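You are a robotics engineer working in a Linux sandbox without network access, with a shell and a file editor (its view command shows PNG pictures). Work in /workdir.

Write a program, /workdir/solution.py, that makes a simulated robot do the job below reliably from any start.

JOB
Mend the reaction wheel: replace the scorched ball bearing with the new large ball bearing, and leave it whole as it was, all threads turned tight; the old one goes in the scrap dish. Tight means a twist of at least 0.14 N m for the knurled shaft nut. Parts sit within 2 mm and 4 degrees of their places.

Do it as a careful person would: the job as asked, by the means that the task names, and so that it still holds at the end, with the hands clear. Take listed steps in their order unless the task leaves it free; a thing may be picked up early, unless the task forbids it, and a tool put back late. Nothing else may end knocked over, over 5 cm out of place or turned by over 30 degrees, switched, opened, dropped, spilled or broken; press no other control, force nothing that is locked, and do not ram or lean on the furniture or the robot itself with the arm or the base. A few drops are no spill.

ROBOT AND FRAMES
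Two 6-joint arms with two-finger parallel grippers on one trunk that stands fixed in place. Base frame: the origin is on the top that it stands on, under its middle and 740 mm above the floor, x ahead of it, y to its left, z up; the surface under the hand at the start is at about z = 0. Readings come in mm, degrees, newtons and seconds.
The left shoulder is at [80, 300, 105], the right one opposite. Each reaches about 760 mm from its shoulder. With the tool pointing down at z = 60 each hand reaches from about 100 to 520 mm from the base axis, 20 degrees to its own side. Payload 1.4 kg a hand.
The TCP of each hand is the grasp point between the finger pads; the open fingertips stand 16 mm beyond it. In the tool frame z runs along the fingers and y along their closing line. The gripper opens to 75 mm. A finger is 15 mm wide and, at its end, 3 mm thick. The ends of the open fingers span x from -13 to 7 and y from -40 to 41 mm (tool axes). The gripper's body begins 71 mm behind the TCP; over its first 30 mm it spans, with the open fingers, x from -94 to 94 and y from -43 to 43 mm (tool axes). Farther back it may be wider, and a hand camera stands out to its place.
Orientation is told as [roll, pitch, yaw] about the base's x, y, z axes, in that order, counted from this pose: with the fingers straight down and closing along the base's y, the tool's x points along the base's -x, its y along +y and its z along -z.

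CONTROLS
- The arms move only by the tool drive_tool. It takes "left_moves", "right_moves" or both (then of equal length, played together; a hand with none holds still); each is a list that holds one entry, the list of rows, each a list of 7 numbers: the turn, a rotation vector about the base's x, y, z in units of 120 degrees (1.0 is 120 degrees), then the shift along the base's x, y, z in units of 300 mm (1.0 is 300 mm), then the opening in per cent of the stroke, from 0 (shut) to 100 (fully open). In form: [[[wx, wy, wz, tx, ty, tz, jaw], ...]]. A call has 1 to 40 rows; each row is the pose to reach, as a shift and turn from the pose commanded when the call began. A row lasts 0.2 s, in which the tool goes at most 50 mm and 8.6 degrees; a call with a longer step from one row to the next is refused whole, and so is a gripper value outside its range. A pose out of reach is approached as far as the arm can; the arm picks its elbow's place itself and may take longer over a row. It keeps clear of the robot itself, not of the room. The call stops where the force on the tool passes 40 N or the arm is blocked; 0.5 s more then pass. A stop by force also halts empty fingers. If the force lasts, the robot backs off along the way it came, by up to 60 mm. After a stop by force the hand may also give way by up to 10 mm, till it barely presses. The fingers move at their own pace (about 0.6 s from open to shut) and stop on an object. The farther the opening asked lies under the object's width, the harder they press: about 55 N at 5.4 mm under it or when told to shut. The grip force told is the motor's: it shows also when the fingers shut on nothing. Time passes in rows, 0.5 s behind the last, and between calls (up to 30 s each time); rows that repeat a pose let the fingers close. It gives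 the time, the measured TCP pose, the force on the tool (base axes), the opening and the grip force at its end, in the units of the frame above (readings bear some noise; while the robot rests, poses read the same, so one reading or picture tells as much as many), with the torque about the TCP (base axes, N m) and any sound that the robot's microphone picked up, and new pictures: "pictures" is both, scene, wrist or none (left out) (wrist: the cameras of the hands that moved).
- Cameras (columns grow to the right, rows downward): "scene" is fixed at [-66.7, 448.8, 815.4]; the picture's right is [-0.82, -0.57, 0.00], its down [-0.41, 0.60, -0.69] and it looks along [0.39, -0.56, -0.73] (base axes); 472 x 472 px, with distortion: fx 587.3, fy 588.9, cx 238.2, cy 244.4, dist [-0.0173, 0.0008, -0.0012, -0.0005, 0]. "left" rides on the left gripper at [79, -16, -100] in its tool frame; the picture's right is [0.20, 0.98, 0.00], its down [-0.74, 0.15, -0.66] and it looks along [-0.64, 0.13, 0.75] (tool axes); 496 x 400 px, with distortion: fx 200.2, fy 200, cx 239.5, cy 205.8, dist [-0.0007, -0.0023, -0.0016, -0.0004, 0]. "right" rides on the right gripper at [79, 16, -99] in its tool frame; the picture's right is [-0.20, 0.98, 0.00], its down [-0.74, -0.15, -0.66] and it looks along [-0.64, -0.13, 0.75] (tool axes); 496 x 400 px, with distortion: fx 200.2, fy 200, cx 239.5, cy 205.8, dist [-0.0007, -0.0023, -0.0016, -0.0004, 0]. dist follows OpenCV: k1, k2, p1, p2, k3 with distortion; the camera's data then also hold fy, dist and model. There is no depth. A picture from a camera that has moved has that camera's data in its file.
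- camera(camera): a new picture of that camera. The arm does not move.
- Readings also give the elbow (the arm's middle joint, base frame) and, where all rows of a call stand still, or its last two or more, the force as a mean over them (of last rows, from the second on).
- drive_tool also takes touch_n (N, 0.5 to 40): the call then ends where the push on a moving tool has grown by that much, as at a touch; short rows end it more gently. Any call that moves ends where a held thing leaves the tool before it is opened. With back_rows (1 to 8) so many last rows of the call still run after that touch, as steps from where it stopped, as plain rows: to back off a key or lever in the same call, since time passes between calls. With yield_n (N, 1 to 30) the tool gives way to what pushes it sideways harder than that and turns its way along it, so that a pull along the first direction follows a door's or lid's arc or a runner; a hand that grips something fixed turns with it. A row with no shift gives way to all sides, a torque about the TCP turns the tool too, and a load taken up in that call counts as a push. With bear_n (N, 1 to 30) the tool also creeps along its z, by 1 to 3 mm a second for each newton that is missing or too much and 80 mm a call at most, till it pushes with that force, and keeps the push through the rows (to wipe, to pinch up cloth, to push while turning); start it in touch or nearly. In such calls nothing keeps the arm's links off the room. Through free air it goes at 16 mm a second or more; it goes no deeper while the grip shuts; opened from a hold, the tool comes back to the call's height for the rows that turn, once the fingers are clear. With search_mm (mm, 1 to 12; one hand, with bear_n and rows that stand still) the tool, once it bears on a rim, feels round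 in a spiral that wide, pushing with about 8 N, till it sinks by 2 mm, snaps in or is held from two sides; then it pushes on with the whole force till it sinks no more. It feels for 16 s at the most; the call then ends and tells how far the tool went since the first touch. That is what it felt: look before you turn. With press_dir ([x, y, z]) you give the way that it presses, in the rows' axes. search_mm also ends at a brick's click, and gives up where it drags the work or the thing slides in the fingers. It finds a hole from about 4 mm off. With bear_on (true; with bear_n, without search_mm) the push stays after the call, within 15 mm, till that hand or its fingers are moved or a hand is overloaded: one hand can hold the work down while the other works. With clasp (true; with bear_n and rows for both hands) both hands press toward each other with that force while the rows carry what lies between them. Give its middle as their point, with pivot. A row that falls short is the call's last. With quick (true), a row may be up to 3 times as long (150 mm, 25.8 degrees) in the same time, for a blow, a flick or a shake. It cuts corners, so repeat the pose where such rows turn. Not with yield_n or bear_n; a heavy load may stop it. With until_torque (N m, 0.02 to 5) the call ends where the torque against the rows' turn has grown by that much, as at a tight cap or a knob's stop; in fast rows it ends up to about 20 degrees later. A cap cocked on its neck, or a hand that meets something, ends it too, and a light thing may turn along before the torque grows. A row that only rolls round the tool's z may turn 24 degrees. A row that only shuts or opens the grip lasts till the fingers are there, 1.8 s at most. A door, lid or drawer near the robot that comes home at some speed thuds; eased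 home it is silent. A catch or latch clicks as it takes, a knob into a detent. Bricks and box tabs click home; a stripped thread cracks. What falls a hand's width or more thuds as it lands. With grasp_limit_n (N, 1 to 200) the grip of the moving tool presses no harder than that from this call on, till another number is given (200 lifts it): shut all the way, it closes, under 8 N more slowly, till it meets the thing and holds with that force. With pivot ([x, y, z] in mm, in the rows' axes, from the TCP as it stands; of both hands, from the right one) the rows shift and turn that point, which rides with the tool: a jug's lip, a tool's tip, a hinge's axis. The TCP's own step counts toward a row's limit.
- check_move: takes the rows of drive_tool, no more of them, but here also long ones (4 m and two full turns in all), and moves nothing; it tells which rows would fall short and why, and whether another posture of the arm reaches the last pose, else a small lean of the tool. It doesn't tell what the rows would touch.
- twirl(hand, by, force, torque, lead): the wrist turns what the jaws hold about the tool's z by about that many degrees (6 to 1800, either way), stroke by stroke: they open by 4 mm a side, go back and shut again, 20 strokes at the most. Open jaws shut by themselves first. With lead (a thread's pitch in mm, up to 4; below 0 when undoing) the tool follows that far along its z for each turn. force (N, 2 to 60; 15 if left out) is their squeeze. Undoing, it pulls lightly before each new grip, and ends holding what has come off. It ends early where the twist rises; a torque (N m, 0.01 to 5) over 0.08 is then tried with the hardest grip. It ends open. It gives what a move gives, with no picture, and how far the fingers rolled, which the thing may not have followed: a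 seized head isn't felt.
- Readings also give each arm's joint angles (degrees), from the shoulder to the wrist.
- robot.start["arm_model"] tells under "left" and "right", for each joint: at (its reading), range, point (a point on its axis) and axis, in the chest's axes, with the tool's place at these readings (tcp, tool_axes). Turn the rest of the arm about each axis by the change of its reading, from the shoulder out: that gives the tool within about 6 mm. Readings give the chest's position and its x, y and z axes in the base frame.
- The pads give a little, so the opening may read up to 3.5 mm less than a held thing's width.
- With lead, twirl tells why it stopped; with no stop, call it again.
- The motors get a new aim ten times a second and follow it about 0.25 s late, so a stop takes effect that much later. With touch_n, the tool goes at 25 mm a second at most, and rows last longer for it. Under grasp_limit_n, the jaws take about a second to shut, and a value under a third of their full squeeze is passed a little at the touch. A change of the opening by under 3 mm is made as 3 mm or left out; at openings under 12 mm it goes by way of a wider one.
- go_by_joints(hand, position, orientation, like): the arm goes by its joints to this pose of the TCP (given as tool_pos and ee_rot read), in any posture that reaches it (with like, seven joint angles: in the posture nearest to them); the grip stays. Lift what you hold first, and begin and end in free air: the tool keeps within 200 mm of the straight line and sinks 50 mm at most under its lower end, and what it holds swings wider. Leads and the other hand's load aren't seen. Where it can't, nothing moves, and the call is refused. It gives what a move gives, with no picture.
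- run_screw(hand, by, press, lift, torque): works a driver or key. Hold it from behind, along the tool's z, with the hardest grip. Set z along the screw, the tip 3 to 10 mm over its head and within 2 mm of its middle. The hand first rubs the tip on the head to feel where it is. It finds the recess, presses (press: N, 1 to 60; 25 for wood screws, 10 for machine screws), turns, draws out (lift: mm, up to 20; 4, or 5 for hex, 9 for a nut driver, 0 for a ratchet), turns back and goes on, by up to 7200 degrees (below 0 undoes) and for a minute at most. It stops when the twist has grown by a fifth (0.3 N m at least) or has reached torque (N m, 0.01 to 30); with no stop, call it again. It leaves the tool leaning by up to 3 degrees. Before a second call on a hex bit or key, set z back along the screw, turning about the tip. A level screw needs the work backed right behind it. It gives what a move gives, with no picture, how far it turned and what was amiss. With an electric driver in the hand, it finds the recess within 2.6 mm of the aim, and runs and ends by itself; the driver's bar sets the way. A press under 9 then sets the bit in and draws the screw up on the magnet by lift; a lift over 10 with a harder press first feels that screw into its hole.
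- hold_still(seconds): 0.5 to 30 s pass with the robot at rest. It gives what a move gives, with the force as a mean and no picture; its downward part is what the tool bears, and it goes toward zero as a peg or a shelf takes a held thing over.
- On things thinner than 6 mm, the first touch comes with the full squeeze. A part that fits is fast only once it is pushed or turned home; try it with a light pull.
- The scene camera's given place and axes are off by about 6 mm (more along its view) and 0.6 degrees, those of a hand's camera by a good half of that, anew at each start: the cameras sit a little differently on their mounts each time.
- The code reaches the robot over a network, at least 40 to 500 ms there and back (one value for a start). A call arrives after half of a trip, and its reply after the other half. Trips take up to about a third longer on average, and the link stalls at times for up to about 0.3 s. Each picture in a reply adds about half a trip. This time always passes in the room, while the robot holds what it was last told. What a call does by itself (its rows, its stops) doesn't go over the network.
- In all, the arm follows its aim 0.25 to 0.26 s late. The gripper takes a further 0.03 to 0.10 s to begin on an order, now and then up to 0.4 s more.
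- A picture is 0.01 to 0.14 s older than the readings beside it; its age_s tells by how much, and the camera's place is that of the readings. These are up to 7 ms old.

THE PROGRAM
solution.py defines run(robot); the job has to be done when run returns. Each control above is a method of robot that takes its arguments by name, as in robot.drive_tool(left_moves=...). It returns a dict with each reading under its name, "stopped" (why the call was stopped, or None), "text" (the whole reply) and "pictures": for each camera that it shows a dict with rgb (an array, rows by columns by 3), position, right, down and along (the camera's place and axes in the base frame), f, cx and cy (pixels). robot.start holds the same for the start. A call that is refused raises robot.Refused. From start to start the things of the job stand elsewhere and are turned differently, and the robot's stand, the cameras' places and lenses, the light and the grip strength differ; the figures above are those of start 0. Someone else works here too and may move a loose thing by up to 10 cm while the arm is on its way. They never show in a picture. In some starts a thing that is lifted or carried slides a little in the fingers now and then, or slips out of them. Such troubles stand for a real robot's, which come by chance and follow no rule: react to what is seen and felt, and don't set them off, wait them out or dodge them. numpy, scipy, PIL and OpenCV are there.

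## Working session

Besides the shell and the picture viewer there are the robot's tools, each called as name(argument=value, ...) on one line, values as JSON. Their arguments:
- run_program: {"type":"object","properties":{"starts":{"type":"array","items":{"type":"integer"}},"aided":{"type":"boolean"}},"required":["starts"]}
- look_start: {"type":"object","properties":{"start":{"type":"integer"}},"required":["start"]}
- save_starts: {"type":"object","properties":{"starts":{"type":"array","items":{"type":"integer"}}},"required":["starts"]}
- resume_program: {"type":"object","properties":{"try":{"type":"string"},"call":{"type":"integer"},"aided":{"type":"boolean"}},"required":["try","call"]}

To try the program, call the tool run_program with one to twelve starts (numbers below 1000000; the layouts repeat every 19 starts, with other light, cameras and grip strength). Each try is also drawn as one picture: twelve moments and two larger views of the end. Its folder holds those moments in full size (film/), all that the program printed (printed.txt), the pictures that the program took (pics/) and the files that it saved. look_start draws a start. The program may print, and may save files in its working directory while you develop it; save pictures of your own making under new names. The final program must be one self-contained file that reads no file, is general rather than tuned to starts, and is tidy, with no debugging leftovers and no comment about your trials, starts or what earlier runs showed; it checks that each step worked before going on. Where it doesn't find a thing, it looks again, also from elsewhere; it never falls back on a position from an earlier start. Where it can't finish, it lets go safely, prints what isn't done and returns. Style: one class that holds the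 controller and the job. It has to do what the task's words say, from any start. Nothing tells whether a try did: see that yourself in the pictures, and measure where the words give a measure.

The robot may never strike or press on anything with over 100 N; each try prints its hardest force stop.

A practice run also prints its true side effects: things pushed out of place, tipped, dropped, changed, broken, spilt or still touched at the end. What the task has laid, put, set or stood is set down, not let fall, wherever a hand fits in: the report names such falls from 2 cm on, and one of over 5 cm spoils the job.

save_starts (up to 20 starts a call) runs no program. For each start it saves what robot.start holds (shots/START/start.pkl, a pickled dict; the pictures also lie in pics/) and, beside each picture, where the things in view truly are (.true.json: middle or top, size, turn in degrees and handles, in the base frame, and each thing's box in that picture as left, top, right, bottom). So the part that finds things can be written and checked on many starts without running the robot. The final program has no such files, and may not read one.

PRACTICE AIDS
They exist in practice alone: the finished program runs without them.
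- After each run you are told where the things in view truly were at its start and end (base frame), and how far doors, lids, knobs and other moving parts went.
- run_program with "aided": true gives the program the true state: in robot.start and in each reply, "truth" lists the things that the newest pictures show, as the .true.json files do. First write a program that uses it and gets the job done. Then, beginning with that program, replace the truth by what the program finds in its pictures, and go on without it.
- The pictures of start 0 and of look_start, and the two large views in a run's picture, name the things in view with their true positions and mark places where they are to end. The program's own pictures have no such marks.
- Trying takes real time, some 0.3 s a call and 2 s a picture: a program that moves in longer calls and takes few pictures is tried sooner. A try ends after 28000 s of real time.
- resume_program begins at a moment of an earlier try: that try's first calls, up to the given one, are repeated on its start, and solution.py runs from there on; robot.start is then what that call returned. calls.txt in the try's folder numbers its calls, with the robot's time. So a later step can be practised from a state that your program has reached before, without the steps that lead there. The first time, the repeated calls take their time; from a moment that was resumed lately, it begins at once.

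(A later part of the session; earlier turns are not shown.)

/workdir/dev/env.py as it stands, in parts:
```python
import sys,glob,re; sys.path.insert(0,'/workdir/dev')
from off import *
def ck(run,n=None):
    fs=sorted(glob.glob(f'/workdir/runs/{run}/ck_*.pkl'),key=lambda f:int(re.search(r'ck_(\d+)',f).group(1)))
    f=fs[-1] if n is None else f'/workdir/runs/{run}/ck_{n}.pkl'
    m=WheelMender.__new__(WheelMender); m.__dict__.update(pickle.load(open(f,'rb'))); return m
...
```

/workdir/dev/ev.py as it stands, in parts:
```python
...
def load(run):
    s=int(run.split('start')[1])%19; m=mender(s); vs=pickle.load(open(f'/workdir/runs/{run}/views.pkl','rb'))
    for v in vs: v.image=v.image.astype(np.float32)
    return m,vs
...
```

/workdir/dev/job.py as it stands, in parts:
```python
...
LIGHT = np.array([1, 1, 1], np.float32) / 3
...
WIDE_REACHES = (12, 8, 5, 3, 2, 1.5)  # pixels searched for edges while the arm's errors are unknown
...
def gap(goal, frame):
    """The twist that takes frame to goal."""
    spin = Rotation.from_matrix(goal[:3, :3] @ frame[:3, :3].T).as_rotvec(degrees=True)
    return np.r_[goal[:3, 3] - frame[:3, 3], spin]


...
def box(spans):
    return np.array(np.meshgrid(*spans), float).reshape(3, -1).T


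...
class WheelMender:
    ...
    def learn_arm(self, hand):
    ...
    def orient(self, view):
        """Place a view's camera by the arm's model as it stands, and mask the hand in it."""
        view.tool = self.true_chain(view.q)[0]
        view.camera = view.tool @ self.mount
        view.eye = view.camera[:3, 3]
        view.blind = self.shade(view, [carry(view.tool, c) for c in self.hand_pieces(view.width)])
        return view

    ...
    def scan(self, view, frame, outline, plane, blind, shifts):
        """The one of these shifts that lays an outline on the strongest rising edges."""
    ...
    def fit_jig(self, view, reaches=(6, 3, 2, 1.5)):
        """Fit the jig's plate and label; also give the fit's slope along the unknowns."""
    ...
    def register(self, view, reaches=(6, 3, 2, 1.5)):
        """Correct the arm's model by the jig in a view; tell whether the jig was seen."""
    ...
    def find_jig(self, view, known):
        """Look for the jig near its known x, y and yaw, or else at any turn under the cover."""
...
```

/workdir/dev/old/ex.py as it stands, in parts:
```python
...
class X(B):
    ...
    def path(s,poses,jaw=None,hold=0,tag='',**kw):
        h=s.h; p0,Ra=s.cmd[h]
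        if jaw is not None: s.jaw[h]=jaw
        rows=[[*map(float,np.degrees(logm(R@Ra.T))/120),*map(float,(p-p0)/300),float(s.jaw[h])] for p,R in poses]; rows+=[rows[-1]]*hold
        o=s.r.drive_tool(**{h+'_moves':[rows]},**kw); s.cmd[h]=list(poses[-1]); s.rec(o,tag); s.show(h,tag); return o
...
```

```bash
cd /workdir; cat > /tmp/b.py <<'E'
import sys,time; sys.path.insert(0,'/workdir/dev')
from env import *
D=pickle.load(open('/tmp/helper_views.pkl','rb'))
def prep(run,views):
    m=ck(run); m.learn_arm('right'); m.mount=views[0].mount.copy(); m.stack=dict(views[0].stack); m.held=None
    V=sorted([copy.copy(v) for v in views] if False else [types.SimpleNamespace(**v.__dict__) for v in views],key=lambda v:v.q[0])
    for v in V: v.image=v.image.astype(np.float32)
    return m,V
def report(m,V,known):
    r=[m.fit_jig(v,(2,1.5,1.5))[0] for v in V]
    return 'jig off %s err %s counts %s'%((m.error[18:]-known).round(1),m.error[:6].round(1),[(f.count,round(float(f.share),2)) for f in r if f.count>5])
def old(m,V,known):
    tries=[m.find_jig(v,known) for v in V]; best=int(np.argmax([c for c,_ in tries]))
    if tries[best][1] is None: return 'none'
    m.error[18:]=tries[best][1]
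    return [m.register(v,WIDE_REACHES) for v in [V[best]]+V[:best]+V[best+1:]]
def new(m,V,known):
    m.error[18:]=known; m.doubt[18:,18:]=np.diag([25.,25,1])
    steps=np.arange(-9,9.1,3); planes=[v.image@LIGHT for v in V]
    def score(z):
        m.error[3:6]=z
        return [m.scan(m.orient(v),m.jig,m.jig_outline,p,v.blind,box([steps,steps,[0]])@v.camera[:3,:3].T)[1] for v,p in zip(V,planes)]
    Z=box([np.arange(-7.5,7.6,2.5)]*3); S=np.array([score(z) for z in Z]); k=S.sum(1).argmax(); m.error[3:6]=Z[k]
    print('    zeros',Z[k],S[k].round(3),np.sort(S.sum(1))[-5:].round(3))
    return [m.register(V[i],WIDE_REACHES) for i in np.argsort(-S[k])]
seen=set()
for run,jig,views in D:
    if run[4:] in seen: continue
    seen.add(run[4:]); known=np.r_[jig[:2,3],gap(jig,np.eye(4))[5]]; print(run,known.round(1),list(views[0].stack))
    for fn in (old,new):
        m,V=prep(run,views); t=time.time(); r=fn(m,V,known); print('  ',fn.__name__,r,report(m,V,known),'%.0fs'%(time.time()-t),flush=True)
E
time python3 /tmp/b.py
```

```text
040_start25 [263.4  78.1  -0.3] []
   old [True, False, False, True, True] jig off [ 8.2  6.4 -0.2] err [ 0.1  0.1 -0.4  0.9  1.1  4.8] counts [(158, 0.89), (101, 0.67), (110, 0.71)] 5s
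    zeros [2.5 0.  5. ] [0.   0.01 0.24 0.22 0.21] [0.5  0.54 0.58 0.61 0.68]
   new [True, True, True, False, False] jig off [4.9 5.1 0.1] err [ 0.5 -0.2 -0.2  1.3  1.1  5. ] counts [(160, 0.9), (98, 0.65), (110, 0.72)] 6s
043_start27 [268.4  73.8  -0.4] ['new bearing', 'flywheel', 'small bearing']
   old [True, False, False, True, True] jig off [ 4.7  5.  -0.1] err [ 0.1  0.1 -0.5  0.6  1.  -0.5] counts [(161, 0.95), (106, 0.7), (120, 0.76)] 5s
    zeros [0. 0. 0.] [0.   0.03 0.23 0.21 0.22] [0.49 0.54 0.61 0.61 0.68]
   new [True, True, True, False, False] jig off [3.3 5.  0. ] err [ 0.1  0.1 -0.5  0.7  0.9 -0.6] counts [(20, 0.95), (163, 0.94), (107, 0.7), (120, 0.75)] 6s
050_start116 [232.8  25.6   0.1] ['flywheel', 'small bearing', 'old bearing']
   old [True, False, False, True, True] jig off [-20.2   7.3  -0.3] err [-0.2 -0.5  0.6  1.6 -0.9  0.7] counts [(24, 1.0), (178, 0.91), (109, 0.64), (106, 0.65)] 5s
    zeros [0.  2.5 0. ] [0.   0.   0.22 0.22 0.12] [0.48 0.5  0.5  0.52 0.57]
   new [True, True, True, False, False] jig off [-11.6   3.1  -1.7] err [-1.3 -0.6  0.6  1.6 -0.6  0.9] counts [(24, 1.0), (181, 0.92), (110, 0.64), (105, 0.65)] 6s
050_start118 [273.6 182.7   0.6] []
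   old [True, False, False, True, True] jig off [-3.1  4.1 -0.2] err [ 0.1  0.1 -0.3 -0.4  0.3  2.4] counts [(138, 0.95), (70, 0.56), (65, 0.55)] 4s
    zeros [0.  0.  2.5] [0.   0.   0.21 0.17 0.2 ] [0.4  0.4  0.45 0.54 0.58]
   new [True, True, True, False, False] jig off [-0.6  1.7 -0.7] err [ 0.3  0.  -0.5  0.   0.6  3.2] counts [(137, 0.95), (67, 0.55), (65, 0.56)] 6s
050_start123 [174.8  78.9  -0.3] ['flywheel', 'small bearing', 'old bearing']
   old [True, False, False, True, True] jig off [-7.4  3.3  0.4] err [-0.  -0.2  0.   0.9 -0.7 -0.7] counts [(127, 0.99), (92, 0.57), (94, 0.58)] 5s
    zeros [0. 0. 0.] [0.   0.   0.14 0.19 0.23] [0.42 0.43 0.51 0.52 0.56]
   new [True, True, True, False, False] jig off [-2.6  1.8 -0.3] err [-0.6 -0.1 -0.   1.  -0.6 -0.6] counts [(129, 0.99), (100, 0.61), (94, 0.57)] 6s
053_start135 [229.3  24.7  -0.4] ['nut', 'flywheel', 'small bearing', 'old bearing']
   old [True, False, False, True, True] jig off [-16.1   6.6  -0. ] err [-0.2 -0.4  0.3  2.1 -0.6  0.5] counts [(28, 1.0), (126, 0.63), (92, 0.55), (93, 0.57)] 5s
    zeros [2.5 2.5 2.5] [0.   0.01 0.15 0.17 0.18] [0.42 0.44 0.44 0.47 0.52]
   new [True, True, True, False, False] jig off [-8.6  3.4 -1.2] err [-1.1 -0.3  0.3  2.1 -0.2  0.8] counts [(28, 1.0), (123, 0.62), (94, 0.56), (92, 0.56)] 6s
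054_start131 [285.1  83.4   0.2] []
   old [True, False, False, True, True] jig off [-16.4  -0.1  -0.7] err [-0.1 -0.  -0.1  1.8  1.2  5.6] counts [(170, 0.95), (127, 0.8), (111, 0.76)] 4s
    zeros [0.  2.5 7.5] [0.   0.   0.21 0.2  0.2 ] [0.41 0.44 0.46 0.58 0.62]
   new [True, True, True, False, False] jig off [-10.1  -3.2  -1.7] err [-0.5  0.2 -0.2  1.8  1.6  6.5] counts [(168, 0.94), (126, 0.8), (114, 0.75)] 6s
055_start146 [269.   77.1   0.1] ['new bearing', 'flywheel', 'small bearing', 'nut']
   old [True, False, False, True, True] jig off [ 4.1 -1.3 -1.4] err [-0.1  0.3 -0.2  1.6  1.5 -2.2] counts [(165, 0.95), (61, 0.95), (121, 0.76)] 5s
    zeros [ 2.5  2.5 -2.5] [0.   0.   0.23 0.11 0.22] [0.45 0.46 0.48 0.49 0.55]
   new [True, True, True, False, False] jig off [-0.7  0.4 -0.7] err [ 0.4  0.3 -0.3  1.7  1.3 -2.4] counts [(166, 0.97), (60, 0.95), (122, 0.76)] 6s
055_start153 [156.5  78.9  -0.2] ['nut', 'flywheel', 'small bearing', 'old bearing']
   old [True, False, False, True, False] jig off [-3.4 -1.2 -1.2] err [-0.3  0.7  1.3  5.3  1.  -4.4] counts [(89, 0.73), (58, 0.38), (85, 0.48)] 4s
    zeros [ 7.5  2.5 -2.5] [0.   0.   0.09 0.12 0.15] [0.28 0.3  0.32 0.36 0.37]
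   new [True, False, True, False, False] jig off [-4.3 -1.5 -1.1] err [ 0.   0.9  0.7  5.9  1.1 -4.4] counts [(89, 0.73), (60, 0.39), (84, 0.47)] 6s
059_start1 [160.2  79.7   0.1] ['cover', 'nut', 'flywheel', 'small bearing', 'old bearing']
   old [True, False, False, True, True] jig off [-3.8 -3.2 -1.9] err [-0.4  0.8  1.1  5.4  1.4 -3.8] counts [(105, 0.99), (71, 0.51), (73, 0.5)] 4s
    zeros [ 7.5  2.5 -2.5] [0.   0.   0.09 0.14 0.14] [0.28 0.29 0.32 0.37 0.37]
   new [True, True, True, False, False] jig off [-6.3 -2.8 -1.3] err [-0.3  0.9  0.9  5.6  1.3 -4.2] counts [(103, 1.0), (74, 0.52), (78, 0.53)] 6s
059_start12 [218.5 134.    1.2] ['cover', 'nut', 'flywheel', 'small bearing', 'old bearing']
   old [True, False, False, True, True] jig off [11.  -5.3 -1.9] err [ 0.1  0.1 -0.3 -0.3  0.9 -1.2] counts [(134, 0.83), (86, 0.55), (71, 0.5)] 5s
    zeros [ 0.   0.  -2.5] [0.   0.   0.19 0.18 0.17] [0.4  0.43 0.44 0.46 0.54]
   new [True, True, True, False, False] jig off [ 0.8 -1.8 -0.5] err [ 0.9  0.2 -0.2 -0.3  0.4 -1.8] counts [(138, 0.86), (87, 0.55), (74, 0.52)] 6s
059_start13 [269.8  79.9   0.7] ['cover', 'nut', 'flywheel', 'small bearing', 'old bearing']
   old [True, False, False, True, True] jig off [ 3.2 -5.2 -2.2] err [-0.   0.1 -0.2  1.7  1.7 -1.8] counts [(106, 0.64), (61, 0.77), (86, 0.55)] 5s
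    zeros [ 2.5  2.5 -2.5] [0.   0.   0.17 0.11 0.19] [0.4  0.43 0.43 0.46 0.47]
   new [True, True, True, False, False] jig off [-3.2 -2.1 -1.1] err [ 0.6  0.2 -0.3  2.   1.5 -2.2] counts [(107, 0.64), (59, 0.8), (86, 0.55)] 6s
059_start4 [271.9 180.4  -0.3] ['cover', 'nut', 'flywheel', 'small bearing', 'old bearing']
   old [True, False, False, True, True] jig off [2.5 5.2 0.2] err [ 0.   0.4 -0.6 -0.2  0.7  3. ] counts [(132, 0.92), (105, 0.72), (63, 0.55)] 5s
    zeros [0.  0.  2.5] [0.   0.   0.17 0.18 0.15] [0.37 0.38 0.44 0.49 0.49]
   new [True, True, True, False, False] jig off [2.  2.8 0. ] err [ 0.2  0.2 -0.5  0.1  0.9  3.4] counts [(130, 0.9), (101, 0.71), (61, 0.54)] 6s
059_start5 [283.1  81.9   0.7] ['cover', 'nut', 'flywheel', 'small bearing', 'old bearing']
   old [True, False, False, True, True] jig off [-16.2  -5.5  -2.1] err [ 0.  -0.  -0.1  2.9  2.4 -0.5] counts [(10, 0.91), (164, 0.96), (85, 0.69), (119, 0.78)] 5s
    zeros [ 0.   5.  -2.5] [0.   0.   0.18 0.14 0.11] [0.4  0.41 0.42 0.43 0.44]
   new [True, True, True, False, False] jig off [-12.9  -5.7  -2.3] err [-0.2  0.2 -0.3  2.8  2.6 -0.5] counts [(164, 0.96), (82, 0.67), (122, 0.78)] 6s
059_start6 [264.6  80.    0.3] ['cover', 'nut', 'flywheel', 'small bearing', 'old bearing']
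   old [True, False, False, True, True] jig off [ 7.9  3.2 -0.9] err [-0.1  0.2 -0.4  1.2  1.   4.6] counts [(162, 0.94), (125, 0.79), (127, 0.82)] 5s
    zeros [2.5 0.  5. ] [0.   0.02 0.19 0.19 0.19] [0.46 0.48 0.49 0.55 0.59]
   new [True, True, True, False, False] jig off [ 3.2  4.7 -0.4] err [ 0.6  0.1 -0.4  1.4  1.   4.9] counts [(161, 0.94), (128, 0.82), (126, 0.82)] 6s
real	2m42.243s
user	2m38.775s
sys	0m0.924s
```

```bash
cd /workdir; cat > /tmp/collect2.py <<'E'
import sys; sys.path.insert(0,'/workdir/dev')
from env import *
out=[]; seen=set()
for f in sorted(glob.glob('/workdir/runs/*/views.pkl'),reverse=True):
    run=f.split('/')[-2]
    if run[4:] in seen: continue
    try: V=pickle.load(open(f,'rb'))
    except Exception as e: continue
    g=[v for v in V if v.n==6]
    if len(g)==5 and glob.glob(f'/workdir/runs/{run}/ck_*.pkl') and hasattr(g[0],'mount') and hasattr(g[0],'stack'):
        seen.add(run[4:]); out.append((run,g))
print(len(out)); pickle.dump(out,open('/tmp/survey_views.pkl','wb'))
E
python3 /tmp/collect2.py
cat > /tmp/c.py <<'E'
import sys,time; sys.path.insert(0,'/workdir/dev')
from env import *
D=pickle.load(open('/tmp/survey_views.pkl','rb')); part=int(sys.argv[1])
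def prep(run,views,dq):
    m=ck(run); m.learn_arm('left'); m.mount=views[0].mount.copy(); m.stack=dict(views[0].stack); m.held=None
    V=sorted([types.SimpleNamespace(**v.__dict__) for v in views],key=lambda v:-v.q[0]*m.axes[0,2])
    for v in V: v.image=v.image.astype(np.float32); v.q=v.q+dq
    return m,V
def total(m,V): return sum(m.fit_jig(v,(2,1.5,1.5))[0].count for v in V)
def old(m,V):
    tries=[m.find_jig(v,None) for v in V]; best=int(np.argmax([c for c,_ in tries]))
    if tries[best][1] is None: return [c for c,_ in tries],None
    m.error[18:]=tries[best][1]
    return [c for c,_ in tries],[int(m.register(v,WIDE_REACHES)) for v in [V[best]]+V[:best]+V[best+1:]]
rng=np.random.default_rng(part)
for run,views in D[part::2]:
    for k in range(2):
        dq=np.r_[0,0,0,rng.normal(0,2,3)]*k
        m,V=prep(run,views,dq); c,r=old(m,V); print(run,'dq',dq[3:].round(1),c,r,'jig',m.error[18:].round(1),'err',m.error[3:6].round(1),'total',total(m,V),flush=True)
E
(OMP_NUM_THREADS=1 timeout 560 python3 /tmp/c.py 0 > /tmp/c0.txt 2>&1 &  OMP_NUM_THREADS=1 timeout 550 python3 /tmp/c.py 1 > /tmp/c1.txt 2>&1; wait); cat /tmp/c0.txt /tmp/c1.txt | cut -c1-190
```

```text
95
Still running in the background as job /tmp/bash_jobs.1000/ab5321893185 (pid 15905).
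```

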